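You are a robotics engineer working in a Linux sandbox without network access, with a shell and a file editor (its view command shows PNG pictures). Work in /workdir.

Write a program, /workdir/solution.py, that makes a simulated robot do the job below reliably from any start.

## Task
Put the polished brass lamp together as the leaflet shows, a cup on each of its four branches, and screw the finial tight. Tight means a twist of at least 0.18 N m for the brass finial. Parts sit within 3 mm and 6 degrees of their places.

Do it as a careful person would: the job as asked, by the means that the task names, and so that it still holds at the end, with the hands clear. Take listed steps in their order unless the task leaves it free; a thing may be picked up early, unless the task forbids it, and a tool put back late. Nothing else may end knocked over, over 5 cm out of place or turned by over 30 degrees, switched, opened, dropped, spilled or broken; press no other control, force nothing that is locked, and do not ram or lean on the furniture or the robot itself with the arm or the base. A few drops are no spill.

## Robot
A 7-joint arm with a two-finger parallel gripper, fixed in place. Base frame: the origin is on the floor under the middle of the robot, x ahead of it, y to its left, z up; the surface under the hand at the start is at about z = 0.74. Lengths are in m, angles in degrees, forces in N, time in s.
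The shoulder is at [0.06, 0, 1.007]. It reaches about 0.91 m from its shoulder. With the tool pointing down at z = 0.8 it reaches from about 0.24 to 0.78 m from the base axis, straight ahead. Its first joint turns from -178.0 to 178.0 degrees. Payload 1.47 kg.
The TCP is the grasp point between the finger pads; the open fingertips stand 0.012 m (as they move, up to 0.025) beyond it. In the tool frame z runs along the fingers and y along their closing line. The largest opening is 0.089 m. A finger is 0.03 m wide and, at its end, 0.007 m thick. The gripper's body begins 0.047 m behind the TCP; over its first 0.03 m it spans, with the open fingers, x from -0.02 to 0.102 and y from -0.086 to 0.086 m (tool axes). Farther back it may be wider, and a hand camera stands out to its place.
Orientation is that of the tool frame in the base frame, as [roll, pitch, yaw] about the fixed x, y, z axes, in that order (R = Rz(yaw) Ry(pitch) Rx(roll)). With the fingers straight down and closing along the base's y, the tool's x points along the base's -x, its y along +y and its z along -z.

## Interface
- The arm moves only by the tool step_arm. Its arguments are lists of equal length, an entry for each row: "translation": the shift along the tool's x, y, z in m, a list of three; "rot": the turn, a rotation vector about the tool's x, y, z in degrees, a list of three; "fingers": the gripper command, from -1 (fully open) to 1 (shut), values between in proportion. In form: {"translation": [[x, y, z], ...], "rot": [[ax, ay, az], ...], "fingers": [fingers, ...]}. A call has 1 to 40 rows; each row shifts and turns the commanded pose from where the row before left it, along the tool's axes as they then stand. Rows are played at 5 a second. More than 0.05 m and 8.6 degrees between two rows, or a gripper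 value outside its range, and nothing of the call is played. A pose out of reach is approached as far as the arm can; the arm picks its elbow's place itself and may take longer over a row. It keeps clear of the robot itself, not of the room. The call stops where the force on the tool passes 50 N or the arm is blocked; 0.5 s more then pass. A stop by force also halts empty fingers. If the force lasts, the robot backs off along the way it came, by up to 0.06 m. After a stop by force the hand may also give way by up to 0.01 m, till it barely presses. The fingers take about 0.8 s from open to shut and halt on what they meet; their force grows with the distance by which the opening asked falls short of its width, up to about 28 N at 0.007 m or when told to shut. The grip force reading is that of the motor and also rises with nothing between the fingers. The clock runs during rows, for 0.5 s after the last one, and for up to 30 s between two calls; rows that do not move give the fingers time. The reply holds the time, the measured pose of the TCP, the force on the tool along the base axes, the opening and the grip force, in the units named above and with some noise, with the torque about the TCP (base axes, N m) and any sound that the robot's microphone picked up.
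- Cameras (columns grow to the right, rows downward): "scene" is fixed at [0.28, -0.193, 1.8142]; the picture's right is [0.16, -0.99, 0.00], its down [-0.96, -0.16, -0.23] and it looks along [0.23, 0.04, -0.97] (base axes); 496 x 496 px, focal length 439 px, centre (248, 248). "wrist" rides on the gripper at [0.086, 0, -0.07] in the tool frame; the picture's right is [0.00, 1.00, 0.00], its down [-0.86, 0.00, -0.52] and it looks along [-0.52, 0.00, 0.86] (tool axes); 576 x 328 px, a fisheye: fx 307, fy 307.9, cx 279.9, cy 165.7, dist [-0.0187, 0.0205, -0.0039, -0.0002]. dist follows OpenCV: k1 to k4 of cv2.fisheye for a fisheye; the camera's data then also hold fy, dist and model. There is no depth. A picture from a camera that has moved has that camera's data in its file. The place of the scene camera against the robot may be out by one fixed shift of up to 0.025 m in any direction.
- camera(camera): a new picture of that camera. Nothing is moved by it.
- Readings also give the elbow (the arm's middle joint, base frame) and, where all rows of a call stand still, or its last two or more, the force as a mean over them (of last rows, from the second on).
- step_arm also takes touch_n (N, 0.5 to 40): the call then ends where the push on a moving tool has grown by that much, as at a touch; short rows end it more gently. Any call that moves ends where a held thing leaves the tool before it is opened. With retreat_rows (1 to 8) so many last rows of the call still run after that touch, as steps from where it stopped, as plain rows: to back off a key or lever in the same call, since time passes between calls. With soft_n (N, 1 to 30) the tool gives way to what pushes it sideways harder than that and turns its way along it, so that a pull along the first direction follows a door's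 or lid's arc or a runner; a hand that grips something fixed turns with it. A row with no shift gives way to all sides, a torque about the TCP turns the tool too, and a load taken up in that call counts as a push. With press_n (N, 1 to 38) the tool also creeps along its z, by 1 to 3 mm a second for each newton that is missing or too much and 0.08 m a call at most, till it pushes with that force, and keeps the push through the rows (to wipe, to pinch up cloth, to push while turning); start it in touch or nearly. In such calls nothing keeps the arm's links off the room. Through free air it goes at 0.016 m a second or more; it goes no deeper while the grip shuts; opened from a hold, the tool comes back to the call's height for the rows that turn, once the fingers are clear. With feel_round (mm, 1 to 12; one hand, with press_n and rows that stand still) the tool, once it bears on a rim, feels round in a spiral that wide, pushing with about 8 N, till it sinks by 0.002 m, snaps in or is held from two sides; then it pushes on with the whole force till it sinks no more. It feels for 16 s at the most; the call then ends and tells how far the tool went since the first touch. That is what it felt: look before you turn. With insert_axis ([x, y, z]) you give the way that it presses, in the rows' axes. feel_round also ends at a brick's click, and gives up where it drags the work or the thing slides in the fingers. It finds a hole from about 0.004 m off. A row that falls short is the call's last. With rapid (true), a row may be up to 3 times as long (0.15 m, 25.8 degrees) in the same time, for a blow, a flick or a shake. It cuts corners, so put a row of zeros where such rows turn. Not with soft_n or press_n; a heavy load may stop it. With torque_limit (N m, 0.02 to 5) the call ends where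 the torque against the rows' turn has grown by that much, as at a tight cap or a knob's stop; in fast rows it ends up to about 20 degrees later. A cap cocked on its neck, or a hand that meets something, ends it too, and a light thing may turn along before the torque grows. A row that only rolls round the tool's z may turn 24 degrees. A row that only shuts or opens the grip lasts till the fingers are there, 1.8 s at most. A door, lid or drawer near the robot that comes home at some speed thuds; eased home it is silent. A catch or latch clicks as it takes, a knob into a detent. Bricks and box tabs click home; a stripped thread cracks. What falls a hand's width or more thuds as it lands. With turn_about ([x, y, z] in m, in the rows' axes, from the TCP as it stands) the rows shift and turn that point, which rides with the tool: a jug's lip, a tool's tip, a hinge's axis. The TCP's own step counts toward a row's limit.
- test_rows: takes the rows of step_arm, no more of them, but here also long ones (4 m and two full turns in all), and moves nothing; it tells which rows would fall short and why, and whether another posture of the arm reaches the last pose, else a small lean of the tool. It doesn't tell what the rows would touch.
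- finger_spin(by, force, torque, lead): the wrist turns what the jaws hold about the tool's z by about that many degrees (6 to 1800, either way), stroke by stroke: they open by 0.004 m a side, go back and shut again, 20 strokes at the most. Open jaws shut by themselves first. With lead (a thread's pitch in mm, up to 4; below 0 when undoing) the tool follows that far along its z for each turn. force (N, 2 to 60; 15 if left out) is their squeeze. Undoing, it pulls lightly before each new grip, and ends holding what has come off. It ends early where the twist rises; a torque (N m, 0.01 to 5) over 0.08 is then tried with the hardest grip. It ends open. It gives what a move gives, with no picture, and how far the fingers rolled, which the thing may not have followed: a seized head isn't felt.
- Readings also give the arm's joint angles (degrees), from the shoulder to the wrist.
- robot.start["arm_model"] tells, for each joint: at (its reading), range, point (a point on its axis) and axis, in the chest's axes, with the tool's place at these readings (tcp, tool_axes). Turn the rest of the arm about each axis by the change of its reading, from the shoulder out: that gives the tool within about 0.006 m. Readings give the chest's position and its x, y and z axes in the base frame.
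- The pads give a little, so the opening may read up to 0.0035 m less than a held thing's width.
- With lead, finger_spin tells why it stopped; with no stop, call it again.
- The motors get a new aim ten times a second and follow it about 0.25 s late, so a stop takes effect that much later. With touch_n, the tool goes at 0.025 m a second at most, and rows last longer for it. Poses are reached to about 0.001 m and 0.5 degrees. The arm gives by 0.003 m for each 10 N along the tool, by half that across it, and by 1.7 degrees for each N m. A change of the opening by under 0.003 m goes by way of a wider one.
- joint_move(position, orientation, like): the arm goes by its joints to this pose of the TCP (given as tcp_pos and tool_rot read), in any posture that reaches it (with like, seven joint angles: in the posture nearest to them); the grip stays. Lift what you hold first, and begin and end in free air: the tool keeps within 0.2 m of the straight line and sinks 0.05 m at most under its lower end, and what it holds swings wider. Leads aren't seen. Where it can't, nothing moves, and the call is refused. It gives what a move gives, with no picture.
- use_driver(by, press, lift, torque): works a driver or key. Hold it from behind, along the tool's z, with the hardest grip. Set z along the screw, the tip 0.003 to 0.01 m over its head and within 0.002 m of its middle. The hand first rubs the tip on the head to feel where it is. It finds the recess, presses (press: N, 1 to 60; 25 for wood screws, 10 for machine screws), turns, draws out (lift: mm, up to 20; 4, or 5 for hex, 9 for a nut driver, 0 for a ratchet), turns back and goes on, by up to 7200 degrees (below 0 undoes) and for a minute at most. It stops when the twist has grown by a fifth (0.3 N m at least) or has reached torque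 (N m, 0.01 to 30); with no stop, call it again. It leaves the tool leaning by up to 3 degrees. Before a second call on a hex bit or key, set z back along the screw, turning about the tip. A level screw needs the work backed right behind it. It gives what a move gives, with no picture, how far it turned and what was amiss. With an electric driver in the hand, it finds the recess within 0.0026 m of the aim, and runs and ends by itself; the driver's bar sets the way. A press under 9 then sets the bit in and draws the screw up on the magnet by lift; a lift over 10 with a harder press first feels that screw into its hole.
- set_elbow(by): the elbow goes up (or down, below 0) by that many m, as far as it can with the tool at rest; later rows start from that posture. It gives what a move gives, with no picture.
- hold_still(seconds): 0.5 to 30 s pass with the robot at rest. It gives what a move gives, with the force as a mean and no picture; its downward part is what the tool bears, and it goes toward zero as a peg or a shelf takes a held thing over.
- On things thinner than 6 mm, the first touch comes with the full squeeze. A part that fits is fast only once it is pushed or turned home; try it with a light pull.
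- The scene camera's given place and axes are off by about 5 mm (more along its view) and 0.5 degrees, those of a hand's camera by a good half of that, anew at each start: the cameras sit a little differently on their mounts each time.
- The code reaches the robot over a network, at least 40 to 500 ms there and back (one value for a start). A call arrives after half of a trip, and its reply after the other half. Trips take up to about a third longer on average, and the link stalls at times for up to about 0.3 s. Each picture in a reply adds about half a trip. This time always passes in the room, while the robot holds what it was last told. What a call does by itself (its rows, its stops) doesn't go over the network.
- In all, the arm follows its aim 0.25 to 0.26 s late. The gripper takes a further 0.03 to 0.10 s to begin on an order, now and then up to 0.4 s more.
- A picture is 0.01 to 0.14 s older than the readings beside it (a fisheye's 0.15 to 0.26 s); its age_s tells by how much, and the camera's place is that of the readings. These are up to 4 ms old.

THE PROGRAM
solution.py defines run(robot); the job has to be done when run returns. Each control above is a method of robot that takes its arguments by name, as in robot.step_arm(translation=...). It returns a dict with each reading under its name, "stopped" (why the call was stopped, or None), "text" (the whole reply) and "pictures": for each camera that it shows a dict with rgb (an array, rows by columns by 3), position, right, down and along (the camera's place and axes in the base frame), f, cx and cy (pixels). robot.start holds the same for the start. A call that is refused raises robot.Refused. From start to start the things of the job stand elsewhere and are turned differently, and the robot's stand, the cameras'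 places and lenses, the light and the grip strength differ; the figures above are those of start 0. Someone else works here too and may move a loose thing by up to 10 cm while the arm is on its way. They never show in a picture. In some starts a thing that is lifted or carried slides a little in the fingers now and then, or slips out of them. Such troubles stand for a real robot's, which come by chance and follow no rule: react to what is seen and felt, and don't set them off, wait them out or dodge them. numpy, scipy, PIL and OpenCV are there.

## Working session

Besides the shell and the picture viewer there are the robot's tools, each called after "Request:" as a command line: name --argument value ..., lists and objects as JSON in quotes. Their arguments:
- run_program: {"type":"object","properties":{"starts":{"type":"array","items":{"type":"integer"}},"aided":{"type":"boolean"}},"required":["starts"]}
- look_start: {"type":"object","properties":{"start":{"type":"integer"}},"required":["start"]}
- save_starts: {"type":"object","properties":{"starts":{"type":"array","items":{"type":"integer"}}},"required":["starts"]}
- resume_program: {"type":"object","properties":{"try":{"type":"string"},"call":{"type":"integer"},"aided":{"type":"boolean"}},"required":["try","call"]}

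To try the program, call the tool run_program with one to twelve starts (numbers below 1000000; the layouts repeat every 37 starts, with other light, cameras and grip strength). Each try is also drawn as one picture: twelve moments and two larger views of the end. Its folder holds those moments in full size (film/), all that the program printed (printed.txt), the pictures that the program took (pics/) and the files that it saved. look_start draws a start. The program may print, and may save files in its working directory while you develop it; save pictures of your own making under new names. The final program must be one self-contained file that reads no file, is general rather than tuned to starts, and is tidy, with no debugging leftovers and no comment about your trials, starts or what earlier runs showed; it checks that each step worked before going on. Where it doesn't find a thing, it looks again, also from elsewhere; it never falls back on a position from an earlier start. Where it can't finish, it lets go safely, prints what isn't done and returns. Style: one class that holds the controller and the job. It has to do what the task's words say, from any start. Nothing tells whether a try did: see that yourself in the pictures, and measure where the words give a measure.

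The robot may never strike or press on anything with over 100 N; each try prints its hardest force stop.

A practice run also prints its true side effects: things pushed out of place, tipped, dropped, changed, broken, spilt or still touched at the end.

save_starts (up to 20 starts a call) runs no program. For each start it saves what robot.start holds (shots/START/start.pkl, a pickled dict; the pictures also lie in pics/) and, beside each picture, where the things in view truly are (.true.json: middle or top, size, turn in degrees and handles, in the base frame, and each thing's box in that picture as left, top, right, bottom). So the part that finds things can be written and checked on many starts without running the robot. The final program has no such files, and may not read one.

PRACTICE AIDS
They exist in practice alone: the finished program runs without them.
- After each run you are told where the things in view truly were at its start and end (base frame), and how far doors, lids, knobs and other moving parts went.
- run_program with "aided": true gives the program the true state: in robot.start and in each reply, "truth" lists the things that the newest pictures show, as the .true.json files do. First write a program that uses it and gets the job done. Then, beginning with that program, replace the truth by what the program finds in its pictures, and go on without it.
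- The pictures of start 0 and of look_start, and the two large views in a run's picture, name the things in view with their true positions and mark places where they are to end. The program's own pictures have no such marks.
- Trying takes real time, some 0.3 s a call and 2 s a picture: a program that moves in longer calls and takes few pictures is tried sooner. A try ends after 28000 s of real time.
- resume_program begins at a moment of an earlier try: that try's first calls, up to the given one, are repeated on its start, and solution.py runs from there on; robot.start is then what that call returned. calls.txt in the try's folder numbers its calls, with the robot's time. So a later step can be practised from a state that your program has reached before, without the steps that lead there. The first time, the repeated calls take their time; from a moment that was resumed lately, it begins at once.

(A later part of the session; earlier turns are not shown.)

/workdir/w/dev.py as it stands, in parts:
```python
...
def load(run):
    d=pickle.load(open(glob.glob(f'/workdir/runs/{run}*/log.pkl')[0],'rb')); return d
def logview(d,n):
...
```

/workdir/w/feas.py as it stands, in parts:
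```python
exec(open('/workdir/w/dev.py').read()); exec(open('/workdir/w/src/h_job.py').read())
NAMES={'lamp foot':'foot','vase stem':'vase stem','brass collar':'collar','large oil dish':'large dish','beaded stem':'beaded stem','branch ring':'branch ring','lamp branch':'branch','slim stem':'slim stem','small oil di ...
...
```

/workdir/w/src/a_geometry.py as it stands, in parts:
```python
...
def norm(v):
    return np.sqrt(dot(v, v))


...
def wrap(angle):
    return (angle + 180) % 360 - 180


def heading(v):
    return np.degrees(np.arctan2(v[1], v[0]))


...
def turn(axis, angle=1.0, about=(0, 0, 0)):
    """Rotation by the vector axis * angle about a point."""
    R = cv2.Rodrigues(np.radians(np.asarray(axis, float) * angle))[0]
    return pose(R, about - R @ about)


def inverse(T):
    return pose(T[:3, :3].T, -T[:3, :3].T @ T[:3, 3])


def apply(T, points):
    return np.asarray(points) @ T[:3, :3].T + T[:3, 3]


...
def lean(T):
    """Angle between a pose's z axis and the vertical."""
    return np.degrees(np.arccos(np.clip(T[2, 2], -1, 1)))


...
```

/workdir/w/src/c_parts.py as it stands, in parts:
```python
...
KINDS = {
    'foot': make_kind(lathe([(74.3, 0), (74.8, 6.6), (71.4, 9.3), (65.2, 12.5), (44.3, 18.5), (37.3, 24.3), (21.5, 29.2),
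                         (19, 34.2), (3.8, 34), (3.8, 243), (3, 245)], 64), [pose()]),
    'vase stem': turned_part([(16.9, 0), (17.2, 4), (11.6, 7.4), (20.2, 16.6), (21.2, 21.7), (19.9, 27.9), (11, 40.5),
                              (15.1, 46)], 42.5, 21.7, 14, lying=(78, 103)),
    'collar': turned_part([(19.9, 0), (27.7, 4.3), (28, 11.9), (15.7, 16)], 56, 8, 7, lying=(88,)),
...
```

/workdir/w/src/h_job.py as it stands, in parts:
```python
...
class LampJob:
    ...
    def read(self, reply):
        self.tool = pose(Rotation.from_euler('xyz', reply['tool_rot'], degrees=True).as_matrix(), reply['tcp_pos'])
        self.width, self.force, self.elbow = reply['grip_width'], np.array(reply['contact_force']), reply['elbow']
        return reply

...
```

```bash
cd /workdir; awk 'NR%8==1' /tmp/mon.txt | cut -c1-160; for s in 3 10 2; do echo "######## $s"; grep -n "PICK\|Trouble\|Not done\|assembled\|seated.*False\|heard\|PLACE table\|chest\|feel_round\|engage False" runs/018_start$s/printed.txt | grep -v "^[0-9]*:==.*PICK \(vase\|collar\|beaded\|slim\)" | cut -c1-190 | head -${N:-48}; done
```

```text
22:20:40 365 3622 0.90 21/00:02:29 
22:28:40 1144 2842 0.31 21/00:02:34 14/00:00:00 14/00:00:00 4/00:00:00 3/00:00:00 253/00:00:06 14/00:00:00 14/00:00:00 4/00:00:00 3/00:00:00 253/00:00:04 4/00:0
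22:36:41 1295 2691 2.42 21/00:02:39 14/00:00:01 14/00:00:01 4/00:00:00 3/00:00:00 190/00:02:45 14/00:00:01 14/00:00:01 4/00:00:00 3/00:00:00 197/00:01:29 4/00:0
22:44:42 1410 2576 0.79 21/00:02:44 14/00:00:04 14/00:00:04 4/00:00:00 3/00:00:00 202/00:03:51 15/00:00:04 14/00:00:03 4/00:00:00 3/00:00:00 198/00:02:22 4/00:0
22:52:43 1517 2469 1.00 21/00:02:49 14/00:00:06 14/00:00:05 4/00:00:00 3/00:00:00 211/00:04:38 15/00:00:06 14/00:00:05 4/00:00:00 3/00:00:00 209/00:03:23 4/00:0
23:00:43 1846 2140 0.44 21/00:02:54 14/00:00:07 14/00:00:06 4/00:00:00 3/00:00:00 304/00:05:48 15/00:00:08 14/00:00:06 4/00:00:00 3/00:00:00 217/00:03:45 4/00:0
23:08:44 1756 2231 1.06 21/00:02:59 14/00:00:09 15/00:00:08 4/00:00:00 3/00:00:00 374/00:06:52 15/00:00:10 14/00:00:07 4/00:00:00 3/00:00:00 334/00:06:09 4/00:0
23:16:44 992 2995 0.39 21/00:03:04 15/00:00:11 4/00:00:00 3/00:00:00 392/00:08:06 15/00:00:13 4/00:00:00 3/00:00:00 335/00:07:07 
23:24:45 999 2987 0.23 21/00:03:09 15/00:00:13 4/00:00:00 3/00:00:00 369/00:09:22 15/00:00:15 4/00:00:00 3/00:00:00 374/00:08:10 
23:32:45 1197 2789 0.30 21/00:03:14 15/00:00:14 4/00:00:00 3/00:00:00 422/00:10:38 15/00:00:16 4/00:00:00 3/00:00:00 528/00:09:12 
23:40:46 770 3217 0.11 21/00:03:21 15/00:00:17 4/00:00:00 3/00:00:00 453/00:12:00 
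23:48:46 832 3154 0.70 21/00:03:29 15/00:00:19 4/00:00:00 3/00:00:00 521/00:14:19 
23:56:48 794 3192 0.40 21/00:03:36 15/00:00:22 4/00:00:00 3/00:00:00 505/00:16:26 
00:04:49 265 3722 0.00 21/00:03:43 
######## 3
6:==   58.9 PICK cup [653.3  15.5 740. ] ln0.0 hd-0 grip 46 pitch -0 cost 1.80 [ 1.5   0.59 -0.23  0.    0.   28.5 ]
12:    108.8 PLACE table [420. 140. 740.] ln0.0 hd0 None cost 1.67 [21.31  0.39 -0.2  -0.02 -0.28  8.36]
49:Trouble: the collar is not where it was seen
85:==  353.7 PICK large dish [433.9 262.9 740. ] ln0.0 hd0 grip 26 pitch -0 cost 1.39 [35.11  0.46 -0.23 -0.    0.   -5.11]
139:==  472.1 PICK branch ring [591.9 296.9 740. ] ln0.0 hd71 grip 57 pitch -0 cost 0.93 [29.17  0.61 -0.24  0.    0.    0.83]
152:       521.3 play 3 press_n=4.0 feel_round=3.0 [529.6   0.8 939.5] F [ 0.1  0.3 -4. ] T [0.02, 0.0, -0.03] w 0.0543 
161:==  530.3 PICK branch [ 389.6 -163.3  745.9] ln90.7 hd67 grip 21 pitch -91 cost 1.61 [-14.14   0.36  -0.24   3.46  -0.52  -8.55]
167:    552.6 PLACE table [391.9 341.8 745.9] ln90.7 hd-90 None cost 0.66 [ 37.41   0.44  -0.21  -1.37   0.67 141.57]
172:==  578.7 PICK branch [391.9 341.3 745.9] ln90.7 hd-90 grip 71 pitch 90 cost 1.55 [ 39.2    0.45  -0.24  -2.26   2.76 -67.44]
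192:==  623.7 PICK branch [ 610.  -292.8  759.4] ln4.2 hd8 grip 7 pitch 4 cost 0.30 [-26.7    0.64  -0.22  -0.    -0.    34.76]
212:==  673.3 PICK branch [ 573.6 -291.1  759.4] ln4.2 hd-87 grip 7 pitch 4 cost 0.51 [-31.56   0.6   -0.22   0.    -0.   -55.32]
232:==  723.7 PICK branch [ 540.2 -164.8  778.3] ln5.3 hd-89 grip 7 pitch 5 cost 0.45 [-21.61   0.52  -0.2   -0.22   0.54 -67.84]
265:       815.2 play 3 press_n=4.0 feel_round=3.0 [528.4  -3.1 970.8] F [0.  0.  0.3] T [0.03, -0.03, -0.03] w 0.022 
271:==  818.9 PICK small dish [374.1 -12.2 740. ] ln0.0 hd0 grip 26 pitch 0 cost 0.29 [ -2.23   0.31  -0.23  -0.     0.   -57.77]
290:==  867.3 PICK finial [555.6 125.2 740. ] ln0.0 hd-0 grip 32 pitch 0 cost 1.45 [15.07  0.51 -0.23  0.    0.   89.93]
295:Trouble: the finial has slipped out of the fingers
312:==  949.0 PICK finial [327.7  54.3 753.8] ln86.0 hd-64 grip 32 pitch 86 cost 0.47 [  5.36   0.28  -0.24   0.    -0.   -69.78]
318:    997.9 PLACE table [374.1 285.  753.8] ln86.0 hd30 None cost 0.10 [ 41.37   0.45  -0.21   0.26   1.1  -10.86]
323:== 1018.3 PICK finial [374.4 284.9 753.8] ln86.0 hd30 grip 32 pitch 86 cost 0.21 [ 41.36   0.45  -0.24   0.    -0.   -11.37]
329:   1036.9 PLACE table [374.1 285.  753.8] ln86.0 hd30 None cost 0.10 [ 41.46   0.45  -0.21   0.31   0.9  -11.51]
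334:== 1053.7 PICK finial [374.1 284.1 753.8] ln86.0 hd30 grip 32 pitch 86 cost 0.21 [ 41.32   0.45  -0.24   0.    -0.   -11.18]
340:   1072.2 PLACE table [374.1 285.  753.8] ln86.0 hd30 None cost 0.10 [ 41.45   0.45  -0.21   0.55   1.21 -11.68]
345:== 1089.2 PICK cup [419.4 141.2 740. ] ln0.0 hd-0 grip 46 pitch -10 cost 0.91 [21.62  0.39 -0.23 -8.02  5.97 53.38]
351:   1113.2 PLACE table [460. 200. 740.] ln0.0 hd-60 None cost 0.66 [ 26.65   0.45  -0.2    2.02   9.87 -11.59]
356:== 1127.3 PICK cup [460.8 199.9 740. ] ln0.0 hd-60 grip 46 pitch 0 cost 0.74 [26.51  0.45 -0.23  0.   -0.    3.49]
362:   1147.3 PLACE table [460. 200. 740.] ln0.0 hd-60 None cost 0.67 [26.59  0.45 -0.2  -0.57  0.14  3.54]
367:== 1159.2 PICK cup [460.3 199.6 740. ] ln0.0 hd-60 grip 46 pitch 0 cost 0.74 [26.51  0.45 -0.23  0.   -0.    3.49]
373:   1179.1 PLACE table [460. 200. 740.] ln0.0 hd-60 None cost 0.67 [26.64  0.45 -0.2  -0.24  0.19  3.39]
378:Trouble: there is no way to take the finial
395:== 1269.1 PICK finial [375.  285.8 753.8] ln86.0 hd30 grip 32 pitch 86 cost 0.38 [ 41.38   0.46  -0.24   0.    -0.   -11.67]
401:   1320.0 PLACE table [374.1 325.  753.8] ln86.0 hd30 None cost 0.28 [ 44.99   0.48  -0.21   0.29   0.91 -14.62]
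406:== 1336.8 PICK finial [372.8 324.4 753.8] ln86.0 hd30 grip 32 pitch 86 cost 0.37 [ 45.02   0.48  -0.24   0.    -0.   -15.06]
412:   1355.4 PLACE table [374.1 325.  753.8] ln86.0 hd30 None cost 0.29 [ 44.98   0.48  -0.21   0.03  -0.14 -14.53]
417:== 1372.2 PICK finial [374.  324.7 753.8] ln86.0 hd30 grip 32 pitch 86 cost 0.36 [ 44.96   0.48  -0.24   0.    -0.   -14.86]
423:   1391.2 PLACE table [374.1 325.  753.8] ln86.0 hd30 None cost 0.29 [ 44.99   0.48  -0.21   0.16   0.14 -15.35]
428:== 1408.3 PICK cup [458.9 201.3 740. ] ln0.0 hd0 grip 46 pitch 0 cost 0.41 [26.77  0.45 -0.23  0.    0.    3.23]
434:   1428.9 PLACE table [460. 220. 740.] ln0.0 hd0 None cost 0.33 [28.83  0.46 -0.2  -0.28  1.15  1.23]
439:== 1439.4 PICK cup [460.4 220.3 740. ] ln0.0 hd0 grip 46 pitch 0 cost 0.39 [28.82  0.46 -0.23  0.   -0.    1.18]
445:   1459.1 PLACE table [460. 220. 740.] ln0.0 hd0 None cost 0.34 [28.84  0.46 -0.2  -0.03  0.31  1.11]
450:== 1471.7 PICK cup [460.5 220.  740. ] ln0.0 hd-0 grip 46 pitch 0 cost 0.40 [28.78  0.46 -0.23  0.   -0.    1.22]
456:   1491.5 PLACE table [460. 220. 740.] ln0.0 hd0 None cost 0.34 [28.83  0.46 -0.2  -0.41  0.53  1.32]
461:Trouble: there is no way to take the finial
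478:== 1563.5 PICK finial [375.3 324.5 753.8] ln86.0 hd30 grip 32 pitch 86 cost 0.45 [ 44.85   0.48  -0.24   0.    -0.   -14.39]
484:   1612.1 PLACE table [374.1 345.  753.8] ln86.0 hd30 None cost 0.38 [ 46.61   0.5   -0.21   0.17  -0.27 -16.81]
489:== 1627.9 PICK finial [374.3 344.1 753.8] ln86.0 hd35 grip 32 pitch 86 cost 0.45 [ 46.5    0.5   -0.24   0.    -0.   -16.64]
495:   1646.4 PLACE table [374.1 345.  753.8] ln86.0 hd30 None cost 0.37 [ 46.63   0.5   -0.21  -0.33   0.03 -16.83]
500:== 1663.5 PICK finial [374.  345.3 753.8] ln86.0 hd33 grip 32 pitch 86 cost 0.45 [ 46.63   0.5   -0.24   0.    -0.   -16.81]
506:   1682.1 PLACE table [374.1 345.  753.8] ln86.0 hd30 None cost 0.37 [ 46.52   0.5   -0.21  -0.58   0.1  -16.67]
######## 10
8:Trouble: the vase stem is not where it was seen
16:Trouble: the vase stem is not where it was seen
76:==  408.1 PICK large dish [268.  572.2 740. ] ln0.0 hd0 grip 26 pitch -10 cost 1.73 [70.05  0.61 -0.23 -0.87  9.96  4.95]
116:       545.5 play 3 press_n=4.0 feel_round=3.0 [471.  516.1 973.9] F [-3.6 -2.8 -0.3] T [-0.09, 0.08, 0.01] w 0.0321 
128:==  557.0 PICK branch ring [332.5 703.2 740. ] ln0.0 hd-1 grip 57 pitch -20 cost 2.55 [  68.92    0.76   -0.24   11.78  -16.17 -143.92]
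141:       618.1 play 3 press_n=4.0 feel_round=3.0 [470.5 518.9 937.4] F [ 0.2  0.5 -0.5] T [-0.02, 0.01, -0.03] w 0.0561 row 3: it sank and bears again, or is
151:==  627.1 PICK branch [758.9 383.  745.9] ln90.7 hd-111 grip 21 pitch 111 cost 3.05 [ 24.33   0.75  -0.24 -16.64 -11.61 -44.97]
157:    651.0 PLACE table [119.8 513.9 745.9] ln90.7 hd-30 None cost 1.07 [ 74.84   0.5   -0.21  -9.05 -18.5  -14.13]
162:==  671.7 PICK branch [567.6 409.1 745.9] ln90.7 hd-154 grip 21 pitch -101 cost 2.88 [  41.48    0.58   -0.24   10.56    0.76 -105.29]
168:    700.8 PLACE table [351.9 258.2 745.9] ln90.7 hd90 None cost 1.68 [ 48.05   0.45  -0.21  -5.3   -8.94 132.09]
173:==  726.9 PICK branch [119.8 514.2 745.9] ln90.7 hd-30 grip 71 pitch 90 cost 2.05 [ 76.95   0.52  -0.24  -3.15   1.68 -44.79]
193:==  777.4 PICK branch [351.8 259.1 745.9] ln90.7 hd90 grip 71 pitch 90 cost 1.53 [ 45.13   0.44  -0.24   2.96  -2.   -17.29]
213:==  828.8 PICK branch [473.6 535.1 920.3] ln4.9 hd88 grip 7 pitch 14 cost 1.70 [53.32  0.7  -0.06  7.54 -6.95 34.42]
219:    853.6 PLACE table [123.3 478.8 759.4] ln4.2 hd30 None cost 0.79 [ 80.43   0.5   -0.19  -8.8   -6.75 -50.35]
224:==  870.1 PICK branch [746.8 203.  759.4] ln4.2 hd21 grip 7 pitch 14 cost 1.46 [16.6   0.74 -0.22  0.7  -9.98  4.  ]
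270:Trouble: the branch does not go on
271:    960.1 PLACE table [317.6 300.  759.4] ln4.2 hd0 None cost 1.16 [ 46.8    0.41  -0.18  -7.03  -5.38 -46.72]
286:== 1040.5 PICK branch [122.9 478.3 759.4] ln4.2 hd30 grip 7 pitch 4 cost 0.66 [ 80.19   0.5   -0.22  -0.     0.   -50.29]
306:== 1119.2 PICK branch [440.5 208.8 759.4] ln4.2 hd-152 grip 7 pitch -4 cost 1.15 [28.79  0.41 -0.22 -0.    0.   -0.69]
326:== 1169.8 PICK branch [318.3 300.4 759.4] ln4.2 hd-1 grip 7 pitch 14 cost 1.61 [ 46.85   0.41  -0.22  -7.39  -6.74 -47.64]
332:   1193.0 PLACE table [123.3 478.8 759.4] ln4.2 hd30 None cost 0.79 [ 80.35   0.5   -0.19  -7.76  -6.51 -50.34]
337:== 1208.3 PICK branch [123.  479.8 759.4] ln4.2 hd30 grip 7 pitch 14 cost 1.52 [ 80.41   0.5   -0.22  -7.74  -6.33 -50.69]
381:Trouble: the branch does not go on
382:   1300.5 PLACE table [138.8 463.3 759.4] ln4.2 hd60 None cost 0.75 [ 79.4    0.49  -0.18  -3.54  -8.33 -19.19]
401:== 1374.6 PICK branch [139.6 463.7 759.4] ln4.2 hd60 grip 7 pitch 14 cost 1.60 [ 79.33   0.49  -0.22  -3.34  -9.42 -19.56]
407:   1427.3 PLACE table [123.3 478.8 759.4] ln4.2 hd30 None cost 0.79 [ 80.52   0.5   -0.19  -8.22  -6.45 -50.39]
412:== 1444.3 PICK branch [123.3 478.6 759.4] ln4.2 hd30 grip 7 pitch 14 cost 1.54 [ 80.37   0.5   -0.22  -7.69  -6.39 -50.3 ]
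436:Trouble: the slim stem is not where it was seen
473:== 1647.2 PICK small dish [323.4 430.7 740. ] ln0.0 hd0 grip 26 pitch -10 cost 1.06 [58.07  0.5  -0.23 -8.82  4.71 61.93]
492:== 1706.6 PICK finial [528.3 153.8 740. ] ln0.0 hd-0 grip 32 pitch 0 cost 0.11 [18.18  0.49 -0.23 -0.    0.   -3.18]
498:   1733.6 PLACE table [260. 380. 740.] ln0.0 hd60 None cost 0.07 [62.23  0.43 -0.2  -0.21  0.92 13.11]
503:== 1754.0 PICK finial [260.7 379.8 740. ] ln0.0 hd60 grip 32 pitch 0 cost 0.12 [62.15  0.43 -0.23  0.   -0.   -2.15]
509:   1776.1 PLACE table [260. 380. 740.] ln0.0 hd60 None cost 0.04 [62.24  0.43 -0.2   0.09  0.8  -2.59]
514:== 1794.4 PICK finial [260. 380. 740.] ln0.0 hd60 grip 32 pitch 0 cost 0.12 [62.24  0.43 -0.23  0.   -0.   -2.24]
520:   1816.2 PLACE table [260. 380. 740.] ln0.0 hd60 None cost 0.05 [62.22  0.43 -0.2  -0.48  0.55 -2.21]
525:Trouble: there is no way to take the finial
542:== 1896.2 PICK finial [261.  381.2 740. ] ln0.0 hd0 grip 32 pitch -0 cost 0.12 [62.2   0.43 -0.23  0.   -0.   -2.2 ]
548:   1945.1 PLACE table [260. 380. 740.] ln0.0 hd0 None cost 0.05 [62.24  0.43 -0.2   0.17  0.61 -2.38]
553:== 1963.0 PICK finial [259.7 380.  740. ] ln0.0 hd-0 grip 32 pitch 0 cost 0.12 [62.27  0.43 -0.23  0.   -0.   -2.27]
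559:   1983.6 PLACE table [260. 380. 740.] ln0.0 hd0 None cost 0.04 [62.19  0.43 -0.2   0.11  0.83 -1.87]
564:== 2001.1 PICK finial [260.1 380.2 740. ] ln0.0 hd-0 grip 32 pitch 0 cost 0.12 [62.24  0.43 -0.23  0.   -0.   -2.24]
570:   2023.0 PLACE table [260. 380. 740.] ln0.0 hd0 None cost 0.05 [62.26  0.43 -0.2  -0.45  0.32 -1.88]
575:Trouble: there is no way to take the finial
592:== 2116.9 PICK finial [260.6 382.1 740. ] ln0.0 hd0 grip 32 pitch -0 cost 0.12 [62.3   0.43 -0.23  0.   -0.   -2.3 ]
598:   2168.4 PLACE table [260. 380. 740.] ln0.0 hd0 None cost 0.04 [62.3   0.43 -0.2  -0.02  1.03 -2.04]
603:== 2186.1 PICK finial [259.2 380.3 740. ] ln0.0 hd-0 grip 32 pitch 0 cost 0.12 [62.35  0.43 -0.23  0.   -0.   -2.35]
609:   2206.8 PLACE table [260. 380. 740.] ln0.0 hd0 None cost 0.05 [62.26  0.43 -0.2   0.2   0.47 -1.95]
614:== 2225.2 PICK finial [260.4 380.1 740. ] ln0.0 hd-0 grip 32 pitch 0 cost 0.12 [62.2   0.43 -0.23  0.   -0.   -2.2 ]
######## 2
6:==   58.4 PICK cup [ 714.3 -547.3  740. ] ln0.0 hd-0 grip 46 pitch 42 cost 4.78 [-39.88   0.85  -0.23  -3.75 -41.83  -5.12]
12:    110.1 PLACE table [520.  60. 740.] ln0.0 hd0 None cost 2.11 [  8.05   0.46  -0.21 -33.5  -25.49 -52.7 ]
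70:==  260.6 PICK large dish [402.2  24.5 740. ] ln0.0 hd0 grip 26 pitch -0 cost 1.46 [ 4.09  0.34 -0.23 -0.    0.   -4.09]
124:==  376.9 PICK branch ring [599.6  65.  740. ] ln0.0 hd15 grip 57 pitch -0 cost 0.89 [ 6.87  0.54 -0.24  0.   -0.   -6.87]
149:==  427.4 PICK branch [ 493.3 -396.2  759.2] ln81.3 hd-5 grip 71 pitch 90 cost 2.38 [-40.67   0.64  -0.23  -6.12  -6.35 -26.  ]
169:==  475.3 PICK branch [ 656.7 -494.   759.4] ln4.2 hd-156 grip 7 pitch -31 cost 2.52 [ -41.86    0.76   -0.22   31.99  -14.2  -113.93]
189:==  528.1 PICK branch [ 628.5 -268.8  759.4] ln4.2 hd83 grip 7 pitch 24 cost 1.51 [-23.5    0.62  -0.22  19.15   5.77 106.76]
195:    558.4 PLACE table [358.8 156.7 759.4] ln4.2 hd-60 None cost 0.78 [ 24.14   0.34  -0.19 -20.05  -1.55 -84.31]
200:==  576.2 PICK branch [ 350.7 -439.   759.4] ln4.2 hd-21 grip 7 pitch 4 cost 0.18 [-54.94   0.55  -0.22  -0.    -0.    34.27]
244:Trouble: the branch does not go on
245:    669.3 PLACE table [377.6 -40.  759.4] ln4.2 hd0 None cost 0.54 [-6.49  0.35 -0.18 -0.65  1.54  7.12]
262:==  746.9 PICK branch [358.2 156.5 759.4] ln4.2 hd-59 grip 7 pitch 4 cost 0.37 [ 23.41   0.34  -0.22  -0.     0.   -82.91]
282:==  822.2 PICK branch [378.7 -40.2 759.4] ln4.2 hd1 grip 7 pitch 4 cost 0.37 [-6.62  0.35 -0.22 -0.   -0.    7.17]
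297:       873.1 play 3 press_n=4.0 feel_round=3.0 [ 478.4 -187.2  953.4] F [ 0.6 -0.4  0.4] T [-0.03, -0.02, -0.02] w 0.0068 row 3: it sank and bears again, or is
323:==  923.3 PICK small dish [ 325.6 -245.7  740. ] ln0.0 hd-0 grip 26 pitch -10 cost 1.03 [ -43.23    0.36   -0.23    8.5    -5.26 -121.77]
342:==  967.3 PICK finial [ 446.6 -670.6  740. ] ln0.0 hd0 grip 32 pitch 20 cost 1.27 [-60.04   0.77  -0.23   0.01 -20.     0.04]
344:Trouble: the finial is not where it was seen
362:== 1038.2 PICK finial [ 446.8 -670.7  740. ] ln0.0 hd0 grip 32 pitch 20 cost 1.27 [-60.03   0.77  -0.23   0.01 -20.     0.03]
364:Trouble: the finial is not where it was seen
381:== 1149.7 PICK finial [ 446.6 -671.1  740. ] ln0.0 hd0 grip 32 pitch 20 cost 1.27 [-60.06   0.77  -0.23   0.02 -20.     0.06]
383:Trouble: the finial is not where it was seen
400:== 1250.1 PICK finial [ 446.6 -670.7  740. ] ln0.0 hd0 grip 32 pitch 20 cost 1.27 [-60.04   0.77  -0.23   0.01 -20.     0.04]
402:Trouble: the finial is not where it was seen
419:== 1364.6 PICK finial [ 446.5 -671.1  740. ] ln0.0 hd0 grip 32 pitch 20 cost 1.27 [-60.06   0.77  -0.23   0.02 -20.     0.06]
421:Trouble: the finial is not where it was seen
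438:== 1465.2 PICK finial [ 446.9 -670.7  740. ] ln0.0 hd0 grip 32 pitch 20 cost 1.27 [-60.02   0.77  -0.23   0.01 -20.     0.02]
440:Trouble: the finial is not where it was seen
457:== 1582.3 PICK finial [ 446.2 -670.6  740. ] ln0.0 hd-0 grip 32 pitch 20 cost 1.27 [-60.06   0.77  -0.23   0.02 -20.     0.06]
459:Trouble: the finial is not where it was seen
460:Not done: finial, cup, cup, cup, cup
```

```bash
cd /workdir; for s in 20 27 31; do echo "######## $s"; grep -n -A3 "chest" runs/018_start$s/printed.txt | cut -c1-600 | grep -v "track\|seated\|^--" | head -12;  grep -n "Trouble\|seated.*False\|heard\|PLACE table\|feel_round\|engage False\|sag" runs/018_start$s/printed.txt | cut -c1-190; done
```

```text
######## 20
307:chest axes: [[1.0, 0.0, 0.0], [0.0, 1.0, 0.0], [0.0, 0.0, 1.0]]
308-fingers rolled: 1040.0
309:strokes: 7 None ['stopped', 'text', 't', 'tcp_pos', 'tool_rot', 'contact_force', 'mean force', 'wrist_torque', 'grip_width', 'finger_force', 'joint angles', 'elbow', 'chest position', 'chest axes', 'fingers rolled', 'strokes', 'truth', 'pictures'] 1.0162
310:chest axes: [[1.0, 0.0, 0.0], [0.0, 1.0, 0.0], [0.0, 0.0, 1.0]]
311-fingers rolled: 900.0
312:strokes: 6 None ['stopped', 'text', 't', 'tcp_pos', 'tool_rot', 'contact_force', 'mean force', 'wrist_torque', 'grip_width', 'finger_force', 'joint angles', 'elbow', 'chest position', 'chest axes', 'fingers rolled', 'strokes', 'truth', 'pictures'] 1.0144
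313:chest axes: [[1.0, 0.0, 0.0], [0.0, 1.0, 0.0], [0.0, 0.0, 1.0]]
314-fingers rolled: 234.0
315-strokes: 4
316:stopped: the twist at the wrist rose to the torque asked for the twist at the wrist rose to the torque asked for ['stopped', 'text', 't', 'tcp_pos', 'tool_rot', 'contact_force', 'mean force', 'wrist_torque', 'grip_width', 'finger_force', 'joint angles', 'elbow', 'chest position', 'chest axes', 'fingers rolled', 'strokes', 'truth', 'pictures'] 1.0135
319-== 1139.3 PICK cup [ 733.5 -367.7  740. ] ln0.0 hd0 grip 46 pitch 20 cost 0.63 [-28.63   0.76  -0.23  -0.48 -19.99  -1.37]
145:    450.0 PLACE table [412.1 232.2 745.9] ln90.7 hd-60 None cost 0.35 [ 23.27   0.43  -0.21  -2.21 -10.12   7.11]
185:       598.9 play 3 press_n=4.0 feel_round=3.0 [576.6 -61.3 952.9] F [-0.4  0.4  3.2] T [-0.05, 0.1, -0.06] w 0.0064 
190:    603.0 #61 seated branch False off [0. 0. 0.] 
213:       703.9 play 3 press_n=4.0 feel_round=3.0 [520.1 -39.6 953.6] F [-0.2 -0.3  0.9] T [-0.05, -0.01, 0.04] w 0.0068 row 3: it sank and bears again, or is
234:       773.1 play 3 press_n=4.0 feel_round=3.0 [494.5 -97.1 953.4] F [0.1 0.6 0.6] T [0.02, -0.04, -0.02] w 0.0067 row 3: it sank and bears again, or is
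239:    777.2 #77 seated branch False off [0. 0. 0.] 
264:       873.9 play 3 press_n=4.0 feel_round=3.0 [536.6 -78.9 967.2] F [-0.2  0.3 -0.2] T [-0.02, 0.0, 0.04] w 0.0234 
358:      1229.5 play 3 press_n=4.0 feel_round=3.0 [ 577.6 -169.1  957.8] F [ 1.2 -0.1  2.5] T [0.0, 0.01, -0.05] w 0.0443 row 3: it sank and bears again, or is
######## 27
333:chest axes: [[1.0, 0.0, 0.0], [0.0, 1.0, 0.0], [0.0, 0.0, 1.0]]
334-fingers rolled: 1060.0
335:strokes: 7 None ['stopped', 'text', 't', 'tcp_pos', 'tool_rot', 'contact_force', 'mean force', 'wrist_torque', 'grip_width', 'finger_force', 'joint angles', 'elbow', 'chest position', 'chest axes', 'fingers rolled', 'strokes', 'truth', 'pictures'] 1.0145
336:chest axes: [[1.0, 0.0, 0.0], [0.0, 1.0, 0.0], [0.0, 0.0, 1.0]]
337-fingers rolled: 900.0
338:strokes: 6 None ['stopped', 'text', 't', 'tcp_pos', 'tool_rot', 'contact_force', 'mean force', 'wrist_torque', 'grip_width', 'finger_force', 'joint angles', 'elbow', 'chest position', 'chest axes', 'fingers rolled', 'strokes', 'truth', 'pictures'] 1.0101
339:chest axes: [[1.0, 0.0, 0.0], [0.0, 1.0, 0.0], [0.0, 0.0, 1.0]]
340-fingers rolled: 233.0
341-strokes: 4
342:stopped: the twist at the wrist rose to the torque asked for the twist at the wrist rose to the torque asked for ['stopped', 'text', 't', 'tcp_pos', 'tool_rot', 'contact_force', 'mean force', 'wrist_torque', 'grip_width', 'finger_force', 'joint angles', 'elbow', 'chest position', 'chest axes', 'fingers rolled', 'strokes', 'truth', 'pictures'] 1.01
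345-== 1411.1 PICK cup [751.2 121.  740. ] ln0.0 hd0 grip 46 pitch 10 cost 0.30 [ 9.92  0.7  -0.23  0.88 -9.96  5.08]
7:      sag 0.02 [ 71.  37. -58.  54.  31. 102. 120.]
13:    124.6 PLACE table [423.3 178.8 759.4] ln4.2 hd30 None cost 1.39 [26.59  0.43 -0.19 -0.41 -1.3   3.38]
129:Trouble: no branch ring is to be seen
137:Trouble: no branch ring is to be seen
199:    827.6 PLACE table [291.9 341.8 745.9] ln90.7 hd-90 None cost 1.65 [ 47.9    0.36  -0.2  -23.43 -16.56 -47.31]
231:    934.5 PLACE table [263.3 278.8 759.4] ln4.2 hd30 None cost 1.29 [48.74  0.42 -0.2  20.31 -2.58 70.3 ]
######## 31
322:chest axes: [[1.0, 0.0, 0.0], [0.0, 1.0, 0.0], [0.0, 0.0, 1.0]]
323-fingers rolled: 1060.0
324:strokes: 7 None ['stopped', 'text', 't', 'tcp_pos', 'tool_rot', 'contact_force', 'mean force', 'wrist_torque', 'grip_width', 'finger_force', 'joint angles', 'elbow', 'chest position', 'chest axes', 'fingers rolled', 'strokes', 'truth', 'pictures'] 1.0162
325:chest axes: [[1.0, 0.0, 0.0], [0.0, 1.0, 0.0], [0.0, 0.0, 1.0]]
326-fingers rolled: 890.0
327:strokes: 6 None ['stopped', 'text', 't', 'tcp_pos', 'tool_rot', 'contact_force', 'mean force', 'wrist_torque', 'grip_width', 'finger_force', 'joint angles', 'elbow', 'chest position', 'chest axes', 'fingers rolled', 'strokes', 'truth', 'pictures'] 1.0129
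328:chest axes: [[1.0, 0.0, 0.0], [0.0, 1.0, 0.0], [0.0, 0.0, 1.0]]
329-fingers rolled: 233.0
330-strokes: 4
331:stopped: the twist at the wrist rose to the torque asked for the twist at the wrist rose to the torque asked for ['stopped', 'text', 't', 'tcp_pos', 'tool_rot', 'contact_force', 'mean force', 'wrist_torque', 'grip_width', 'finger_force', 'joint angles', 'elbow', 'chest position', 'chest axes', 'fingers rolled', 'strokes', 'truth', 'pictures'] 1.0118
334-== 1131.4 PICK cup [ 521.8 -397.5  740. ] ln0.0 hd0 grip 46 pitch -0 cost 0.20 [-40.72   0.61  -0.23  -0.     0.    -4.28]
39:      sag 0.017 [  1.  27.  68.  73. -24.  95.  18.]
42:      sag 0.017 [  1.  27.  68.  74. -24.  95.  18.]
176:       538.8 play 3 press_n=4.0 feel_round=3.0 [584.3   2.1 953.9] F [0.5 0.9 2.2] T [-0.02, 0.06, -0.01] w 0.0067 row 3: it sank and bears again, or is
237:       719.4 play 3 press_n=4.0 feel_round=3.0 [520.    3.6 953.3] F [ 0.2 -0.1  5.8] T [-0.08, -0.08, 0.0] w 0.0074 
242:    723.4 #75 seated branch False off [0. 0. 0.] 
299:    893.3 PLACE table [440. 200. 740.] ln0.0 hd-30 None cost 0.22 [ 28.     0.43  -0.19  -9.48  -0.18 -87.99]
```

```bash
cd /workdir; sed -n '173,272p' runs/018_start10/printed.txt | cut -c1-175 | grep -v "track foot\|sight branch"
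```

```text
==  726.9 PICK branch [119.8 514.2 745.9] ln90.7 hd-30 grip 71 pitch 90 cost 2.05 [ 76.95   0.52  -0.24  -3.15   1.68 -44.79]
       742.6 play 4 touch_n=5.0 [178.2 504.3 766.6] F [0.4 0.6 0.1] T [-0.01, 0.03, -0.01] w 0.0837 
       746.9 play 1 touch_n=5.0 [177.2 504.7 761.7] F [-0.3  0.2  0. ] T [-0.01, -0.03, -0.01] w 0.0837 
    754.2 #88 find_in_hand [-0.1 -0.7 13. ] pitch 90.1 roll -27.1 w0.0713 q53>54 | true lamp branch d[ 0.1 -0.   0.7] tilt 91 
    754.2 PLACE lamp [490.5 515.6 920. ] ln0.0 hd-2 None cost 1.76 [ 45.88   0.7   -0.    60.27 -66.96  13.76]
    763.3 #89 find_in_hand [ 0.4 -0.9 13.7] pitch 90.0 roll -27.3 w0.0713 q58>58 | true lamp branch d[-0.2 -0.1  0.2] tilt 1 
    763.3 #89 track branch ring+0 [471.2 515.7 900. ] ln0.0 hd-2 q0.65 len54 | true branch ring d[-0.8  0.7  0. ] tilt 0 
       766.9 play 4 touch_n=3.0 [544.2 499.4 961.1] F [ 0.1  0.3 -0.6] T [0.0, 0.0, 0.0] w 0.0713 
    766.9 #90 find_in_hand [ 0.7 -1.  13.9] pitch 89.8 roll -27.2 w0.0713 q60>60 | true lamp branch d[-0.4  0.7 -0.4] tilt 0 
    766.9 #90 track branch ring+0 [471.3 515.8 900. ] ln0.0 hd-2 q0.59 len178 | true branch ring d[-0.7  0.8  0. ] tilt 0 
       772.3 play 4 touch_n=3.0 [544.8 498.9 949.4] F [-0.3  0.3 -0.2] T [-0.02, 0.0, -0.03] w 0.0713 
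    772.3 #90 engage True depth 7.4 
       774.6 play 8 touch_n=4.9 [545.4 499.1 939.3] F [-0.1  0.2  0.9] T [0.02, 0.08, 0.02] w 0.0713 row 8: the force on the tool changed 
    774.6 #90 lower above 0.6 F [-0.1  0.2  0.9] 
    777.4 #91 track branch+0 [491.6 515.1 920.8] ln5.6 hd-2 q0.54 len867 | true lamp branch d[-0.   0.5 -0.1] tilt 5 
    777.4 #91 seated branch True off [1.8 0.1 0.8] 
==  777.4 PICK branch [351.8 259.1 745.9] ln90.7 hd90 grip 71 pitch 90 cost 1.53 [ 45.13   0.44  -0.24   2.96  -2.   -17.29]
       790.7 play 4 touch_n=5.0 [370.4 313.4 765.6] F [-0.3 -0.9 -0.3] T [0.0, 0.03, 0.02] w 0.0833 
       795.1 play 1 touch_n=5.0 [368.9 314.1 761.8] F [0.5 0.4 0.8] T [-0.02, -0.01, -0.02] w 0.0833 
    801.1 #94 find_in_hand [ 0.7  0.1 12.8] pitch 89.5 roll 26.2 w0.0715 q56>56 | true lamp branch d[-1.  -0.5  0.1] tilt 91 
    801.1 PLACE lamp [472.1 534.2 920. ] ln0.0 hd88 None cost 1.12 [ 55.74   0.71  -0.   -75.81 -47.62 -30.65]
    808.0 #95 find_in_hand [ 1.3 -0.4 13.4] pitch 89.4 roll 26.3 w0.0715 q49>52 | true lamp branch d[0.  0.2 0. ] tilt 1 
    808.0 #95 track branch ring+1 [472.  516.3 900. ] ln0.0 hd-2 q0.42 len393 | true branch ring d[0.  1.3 0. ] tilt 2 
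       815.0 play 4 touch_n=3.0 [462.  589.6 960.6] F [-0.5  0.1 -0.9] T [0.04, -0.02, 0.0] w 0.0715 
    815.0 #96 find_in_hand [ 1.6 -0.1 13.7] pitch 89.2 roll 26.3 w0.0715 q50>52 | true lamp branch d[0.2 0.4 0.2] tilt 0 
    815.0 #96 track branch ring+1 [473.1 515.1 900. ] ln0.0 hd-2 q0.46 len367 | true branch ring d[1.1 0.1 0. ] tilt 2 
       824.0 play 4 touch_n=3.0 [461.5 588.7 950.3] F [ 0.4 -0.2 -1.1] T [-0.03, 0.06, 0.01] w 0.0715 
    824.0 #96 engage True depth 6.3 
       826.3 play 8 touch_n=4.9 [462.  589.  938.5] F [ 0.2 -0.3  0.6] T [-0.06, -0.03, 0.04] w 0.0715 row 8: the force on the tool changed 
    826.3 #96 lower above -0.0 F [ 0.2 -0.3  0.6] 
    828.8 #97 track branch+0 [473.6 535.1 920.3] ln4.9 hd88 q0.43 len881 | true lamp branch d[0.3 0.4 0.2] tilt 5 
    828.8 #97 seated branch True off [-0.3  1.5  0.3] 
==  828.8 PICK branch [473.6 535.1 920.3] ln4.9 hd88 grip 7 pitch 14 cost 1.70 [53.32  0.7  -0.06  7.54 -6.95 34.42]
       844.4 play 3 touch_n=5.0 [475.8 556.8 956.6] F [ 0.1  0.8 -0.8] T [0.05, 0.03, 0.01] w 0.0181 
       849.0 play 1 touch_n=5.0 [476.3 558.6 953.2] F [-0.6  0.  -0.9] T [0.03, -0.02, -0.01] w 0.0181 
    853.6 #100 find_in_hand [-0.   0.1 15. ] pitch 15.3 roll 0.4 w0.007 q42>55 | true lamp branch d[-0.2 -0.2 -0.4] tilt 5 
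    853.6 PLACE table [123.3 478.8 759.4] ln4.2 hd30 None cost 0.79 [ 80.43   0.5   -0.19  -8.8   -6.75 -50.35]
    861.5 #101 find_in_hand [-0.4  0.1 14.9] pitch 15.3 roll 0.3 w0.007 q59>59 | true lamp branch d[-0.1  0.6 -0.3] tilt 2 
       865.8 play 1 touch_n=2.9 [143.7 490.8 799.3] F [-0.5  0.4 -1.6] T [-0.02, 0.02, 0.04] w 0.007 
       867.7 play 9 touch_n=2.9 [143.3 490.1 790.8] F [ 0.  -0.1 -1.1] T [-0.03, 0.02, -0.03] w 0.007 row 6: the force on the tool changed 
    867.7 #101 lower above -0.5 F [ 0.  -0.1 -1.1] 
==  870.1 PICK branch [746.8 203.  759.4] ln4.2 hd21 grip 7 pitch 14 cost 1.46 [16.6   0.74 -0.22  0.7  -9.98  4.  ]
       883.2 play 3 touch_n=5.0 [768.1 211.3 792.8] F [-0.4 -1.   0.7] T [-0.02, 0.02, -0.06] w 0.0187 
       887.5 play 1 touch_n=5.0 [769.3 210.2 789.7] F [ 0.9  0.  -0.6] T [-0.03, 0.01, -0.01] w 0.0187 
    893.0 #104 find_in_hand [-0.5  0.2 13.7] pitch 14.2 roll 0.0 w0.0066 q54>57 | true lamp branch d[0.3 0.2 0.4] tilt 4 
    893.0 PLACE lamp [473.8 533.6 920. ] ln0.0 hd88 None cost 1.05 [ 53.23   0.69   0.01   7.99 -11.77  34.28]
      sag 0.015 [-137.  -36.  127.   50.   32.   94.  -17.]
    901.4 #105 find_in_hand [-2.2  0.1 18.1] pitch 13.0 roll 0.7 w0.0066 q40>55 | true lamp branch d[ 0.5 -0.2 -2.4] tilt 0 
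    901.4 #105 track branch ring+1 [471.7 514.9 900. ] ln0.0 hd-3 q0.40 len637 | true branch ring d[-0.3 -0.1  0. ] tilt 0 
       905.6 play 3 touch_n=3.0 [472.8 554.9 980.2] F [ 1.3  0.5 -0.1] T [-0.02, 0.03, 0.0] w 0.0066 
    905.6 #106 find_in_hand [-2.   0.3 18.2] pitch 13.0 roll 0.4 w0.0066 q57>57 | true lamp branch d[-0.4 -0.1 -2.9] tilt 1 
    905.6 #106 track branch ring+1 [472. 515. 900.] ln0.0 hd-4 q0.36 len674 | true branch ring d[-0. -0.  0.] tilt 0 
       910.9 play 4 touch_n=3.0 [474.  555.4 968.7] F [ 0.1 -0.7 -0.9] T [-0.01, 0.04, -0.03] w 0.0066 
    910.9 #106 engage True depth 6.6 
       913.2 play 8 touch_n=4.9 [474.  556.  953.3] F [-1.   1.   3.1] T [-0.06, 0.11, -0.04] w 0.0066 
       914.3 play 2 touch_n=4.9 [474.1 556.4 953. ] F [-2.1  0.6  6.2] T [-0.13, 0.13, -0.03] w 0.0066 
       915.4 play 2 touch_n=4.9 [474.  556.9 951.5] F [0.1 1.8 9.3] T [-0.06, 0.05, 0.01] w 0.0066 
       916.3 play 1 touch_n=4.9 [474.1 556.8 951.3] F [-0.3  3.3  8.6] T [-0.09, 0.06, -0.02] w 0.0066 
    916.3 #106 lower above -5.9 F [-0.3  3.3  8.6] 
    918.4 #107 find_in_hand [-2.   0.1 18.2] pitch 13.0 roll 0.5 w0.0066 q42>48 | true lamp branch d[ 0.5 -0.  -2.3] tilt 3 
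    918.4 #107 track branch ring+1 [471.2 514.9 900. ] ln0.0 hd-4 q0.39 len667 | true branch ring d[0.2 0.9 0. ] tilt 0 
       925.4 play 4 touch_n=3.0 [474.4 555.6 979.5] F [ 0.1  0.7 -0.3] T [0.03, 0.02, -0.04] w 0.0066 
    925.4 #108 find_in_hand [-2.  -0.  18.2] pitch 13.0 roll 0.6 w0.0066 q48>49 | true lamp branch d[ 0.1 -0.4 -3.6] tilt 3 
    925.4 #108 track branch ring+1 [471.3 514.4 900. ] ln0.0 hd-5 q0.35 len593 | true branch ring d[0.3 0.4 0. ] tilt 0 
       933.8 play 4 touch_n=3.0 [475.1 554.7 970.2] F [-0.8 -0.1  0.9] T [-0.04, 0.04, -0.02] w 0.0066 row 4: the force on the tool changed 
    933.8 #108 engage True depth 5.1 
       935.1 play 1 touch_n=4.9 [475.4 554.9 970.2] F [-0.2  0.5  0.1] T [-0.04, 0.01, 0.0] w 0.0066 row 1: the force on the tool changed 
       936.4 play 1 touch_n=4.9 [474.9 554.9 969.4] F [-0.7  0.3 -0.4] T [-0.01, 0.0, -0.01] w 0.0066 row 1: the force on the tool changed 
    936.4 #108 lower above 12.2 F [-0.7  0.3 -0.4] 
    938.3 #109 find_in_hand [-1.5 -0.1 18.3] pitch 13.0 roll 0.8 w0.0066 q41>49 | true lamp branch d[-0.3  0.  -2.7] tilt 3 
    938.3 #109 track branch ring+1 [471.3 515.  900. ] ln0.0 hd-4 q0.38 len750 | true branch ring d[0.3 1.  0. ] tilt 0 
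       944.8 play 4 touch_n=3.0 [474.4 555.1 979.6] F [-1.   0.1 -0.7] T [0.0, 0.0, 0.01] w 0.0066 
    944.8 #110 find_in_hand [-1.7 -0.1 18.3] pitch 13.0 roll 0.9 w0.0066 q47>50 | true lamp branch d[ 0.1  0.3 -2.6] tilt 3 
    944.8 #110 track branch ring+1 [470.9 514.6 900. ] ln0.0 hd-5 q0.34 len611 | true branch ring d[-0.1  0.6  0. ] tilt 0 
       953.8 play 4 touch_n=3.0 [474.3 553.6 969.9] F [0.2 0.7 1.2] T [-0.02, -0.01, 0.01] w 0.0066 row 4: the force on the tool changed 
    953.8 #110 engage True depth 5.4 
       955.2 play 1 touch_n=4.9 [474.5 553.9 969.6] F [ 0.1 -1.2  1. ] T [-0.06, 0.0, -0.02] w 0.0066 row 1: the force on the tool changed 
       956.5 play 1 touch_n=4.9 [473.5 553.7 969.6] F [0.  0.6 0.5] T [-0.04, -0.01, -0.01] w 0.0066 row 1: the force on the tool changed 
    956.5 #110 lower above 12.4 F [0.  0.6 0.5] 
Trouble: the branch does not go on
    960.1 PLACE table [317.6 300.  759.4] ln4.2 hd0 None cost 1.16 [ 46.8    0.41  -0.18  -7.03  -5.38 -46.72]
    966.4 #111 find_in_hand [-2.3 -0.2 18.1] pitch 13.1 roll 0.8 w0.0066 q50>60 | true lamp branch d[-0.2 -0.3 -2.4] tilt 8 
```

```bash
cd /workdir; cat > w/ins.py <<'E'
exec(open('/workdir/w/dev.py').read())
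import re
for run in sys.argv[1:]:
  for dirn in sorted(glob.glob(f'runs/{run}*')):
    d=pickle.load(open(dirn+'/log.pkl','rb')); lines=open(dirn+'/printed.txt').read().split('\n')
    for i,l in enumerate(lines):
        m=re.search(r'#(\d+) engage (\w+) depth ([-\d.]+)',l)
        if not m: continue
        e=d['log'][int(m[1])]; marks=[x for x in e['marks'] if x[0]=='track']
        if not marks or not e['truth']: continue
        things=marks[-1][1]; nm,T=things[-1]
        if nm!='branch': continue
        ring=[T_ for n_,T_ in things if n_=='branch ring'][0]; k=KINDS['branch']
        tb=min((t for t in e['truth'] if t['name']=='lamp branch'),key=lambda t:norm(t['centre']-apply(T,k.middle))); tr=[t for t in e['truth'] if t['name']=='branch ring']
        R=turn(Z,heading(T[:,0]))[:3,:3]
        eb=(apply(T,k.middle)-tb['centre'])@R*1e3; ey=wrap(heading(T[:,0])-tb['yaw'])
        er=(ring[:3,3]+[0,0,0.01]-tr[0]['centre'])@R*1e3 if tr else np.zeros(3)*np.nan; ery=(heading(ring[:,0])-tr[0]['yaw']+45)%90-45 if tr else np.nan
        feel='feel_round' in lines[i-1]; touch='changed' in lines[i-1-feel]
        low=next((x for x in lines[i:i+14] if 'lower above' in x),''); ho=inverse(e['tool'])@T
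        print(dirn[-10:],m[1].rjust(3),f"w{e['width']*1e3:.0f} x{ho[0,0]:+.0f} p{np.degrees(np.arctan2(ho[0,2],-ho[2,2])):+4.0f} br{eb.round(1)} y{ey:+.1f} lean{lean(T):.0f}/{tb['tilt']} ring{er[:2].round(1)} y{ery:+.1f}",'FEEL' if feel else 'touch' if touch else '    ',m[3],low[low.find('above'):][:11])
E
OMP_NUM_THREADS=1 python w/ins.py 018
```

```text
18_start10  90 w71 x+0 p +90 br[-0.4  0.7 -0.4] y+0.6 lean0/0 ring[-0.7  0.7] y-0.4      7.4 above 0.6 F
18_start10  96 w72 x+0 p +89 br[ 0.5 -0.2  0.2] y-0.2 lean0/0 ring[ 0.1 -1.1] y-0.2      6.3 above -0.0 
18_start10 106 w7 x+1 p +13 br[-0.1  0.4 -2.9] y+0.1 lean0/1 ring[-0.  0.] y-1.5      6.6 above -5.9 
18_start10 108 w7 x+1 p +13 br[-0.4 -0.1 -3.6] y+0.7 lean0/3 ring[ 0.4 -0.3] y-1.6 touch 5.1 above 12.2 
18_start10 110 w7 x+1 p +13 br[ 0.3 -0.1 -2.6] y+0.5 lean0/3 ring[0.6 0.1] y-1.6 touch 5.4 above 12.4 
18_start10 132 w7 x+1 p  +3 br[-0.  -0.2  1.2] y-0.4 lean0/1 ring[-0.5 -0.8] y-0.2      6.7 above 0.2 F
18_start10 138 w7 x-1 p  -4 br[-0.3  0.2  1.5] y+0.7 lean0/0 ring[0.6 0. ] y+0.6      7.4 above 1.0 F
18_start10 148 w7 x+1 p +13 br[ 0.1  0.  -2.4] y+0.1 lean0/1 ring[-1.  -0.2] y+0.2      7.0 above -4.2 
18_start10 150 w7 x+1 p +13 br[ 0.   0.2 -3.7] y+0.0 lean0/2 ring[-0.  -0.1] y+0.1      7.2 above -3.9 
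18_start10 152 w7 x+1 p +13 br[ 0.2  0.4 -2.7] y+0.4 lean0/2 ring[-0.3 -0.4] y+0.7      7.9 above -3.7 
18_start10 178 w7 x+1 p +15 br[-0.2  0.1 -0.9] y-0.3 lean0/1 ring[-0.5  0.2] y+0.7      6.2 above -0.1 
018_start2  54 w72 x+0 p +89 br[-1.2 -0.1 -0.1] y+0.3 lean0/0 ring[-1.  -0.6] y+0.1      7.7 above 0.7 F
018_start2  60 w7 x+1 p -31 br[ 0.7 -0.8  1.1] y+0.4 lean0/1 ring[-0.9 -0. ] y+0.9      8.3 above 1.4 F
018_start2  70 w7 x+1 p  +3 br[-2.1 -0.9 -4.3] y-0.8 lean0/2 ring[-1.1 -2. ] y-0.6      6.4 above -5.3 
018_start2  72 w7 x+1 p  +3 br[-1.4 -0.5 -4.1] y-0.3 lean0/2 ring[-0.7 -1.6] y-1.5 touch 5.8 above -5.0 
018_start2  74 w7 x+1 p  +3 br[-2.  -1.1 -3.8] y-0.7 lean0/2 ring[-0.5 -1.5] y-0.8 touch 5.4 above 12.6 
018_start2  96 w7 x+1 p  +6 br[-1.3 -0.3 -0.6] y-0.6 lean0/2 ring[-0.2 -1.4] y-0.1      7.7 above 0.7 F
018_start2 102 w7 x+1 p  +4 br[-0.1  0.2 -0.3] y+0.5 lean0/1 ring[-1.   0.7] y-0.9 FEEL 18.0 above 0.1 F
18_start20  54 w72 x+0 p +90 br[0.1 0.1 0.5] y+0.3 lean0/0 ring[0.2 1.1] y+0.7      6.9 above 0.6 F
18_start20  60 w6 x+1 p  +5 br[ 0.6 -0.8 -0.9] y+0.6 lean0/2 ring[ 1.1 -0.8] y+0.3 FEEL 18.8 above -1.0 
18_start20  70 w7 x+1 p  +3 br[ 1.2 -0.9  0.5] y-0.4 lean1/0 ring[-2.  -1.8] y-0.1 FEEL 17.3 above 0.8 F
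18_start20  76 w7 x+1 p -16 br[ 0.5 -1.   0.4] y+0.2 lean0/0 ring[-2.7  1.1] y+3.0 FEEL 16.6 above 1.5 F
18_start27  92 w72 x-0 p -90 br[-0.5 -0.   0.6] y-0.1 lean1/0 ring[-0.3  0.7] y+0.0      7.9 above 1.0 F
18_start27 103 w72 x+0 p +90 br[0.3 0.5 0.1] y+0.2 lean0/1 ring[0.3 1. ] y-0.4      5.5 above 0.9 F
18_start27 113 w7 x+1 p  +6 br[-0.4  0.3 -3.2] y+0.5 lean0/1 ring[-0.8 -0.6] y+0.1      7.0 above -1.2 
18_start27 119 w7 x+1 p  +4 br[-0.2  0.  -1.1] y+0.2 lean0/1 ring[0.6 0. ] y+0.5      6.6 above -0.7 
018_start3  76 w71 x+1 p +89 br[-0.3  0.9 -0.4] y+0.1 lean0/1 ring[0.3 0.3] y-0.1      7.7 above -0.6 
018_start3  82 w7 x+1 p  +6 br[-1.5  0.1 -1.1] y+0.4 lean0/3 ring[-1.1 -0.9] y+0.7      6.7 above 0.4 F
018_start3  88 w7 x+1 p  +4 br[-0.  -0.5  0.5] y-0.1 lean0/0 ring[-0.4 -0.2] y-0.7      7.7 above 1.0 F
018_start3  94 w7 x+1 p  +5 br[-0.5 -0.6  0.1] y-0.2 lean0/1 ring[-0.6 -0.6] y-0.3      7.0 above -0.0 
18_start31  50 w7 x+1 p  +4 br[-1.2  0.1 -1.3] y-0.8 lean0/1 ring[-0.7  0.8] y+0.3      7.7 above -1.0 
18_start31  56 w7 x+1 p  -6 br[-0.9  0.7 -1.4] y+1.1 lean0/1 ring[0. 1.] y+1.5 FEEL 18.9 above -0.8 
18_start31  62 w7 x+1 p  +4 br[-1.7 -0.3 -2.4] y-0.4 lean0/1 ring[-1.8  1.3] y+1.0      7.0 above -1.4 
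18_start31  68 w7 x+1 p  +5 br[-0.5 -0.5 -0.5] y-0.1 lean0/2 ring[-1.4 -0.9] y+1.2      6.5 above 0.6 F
18_start31  74 w7 x+1 p  +5 br[0.2 0.1 0.7] y+0.0 lean0/0 ring[-0.1 -0.9] y+0.1 FEEL 18.9 above -0.3 
```

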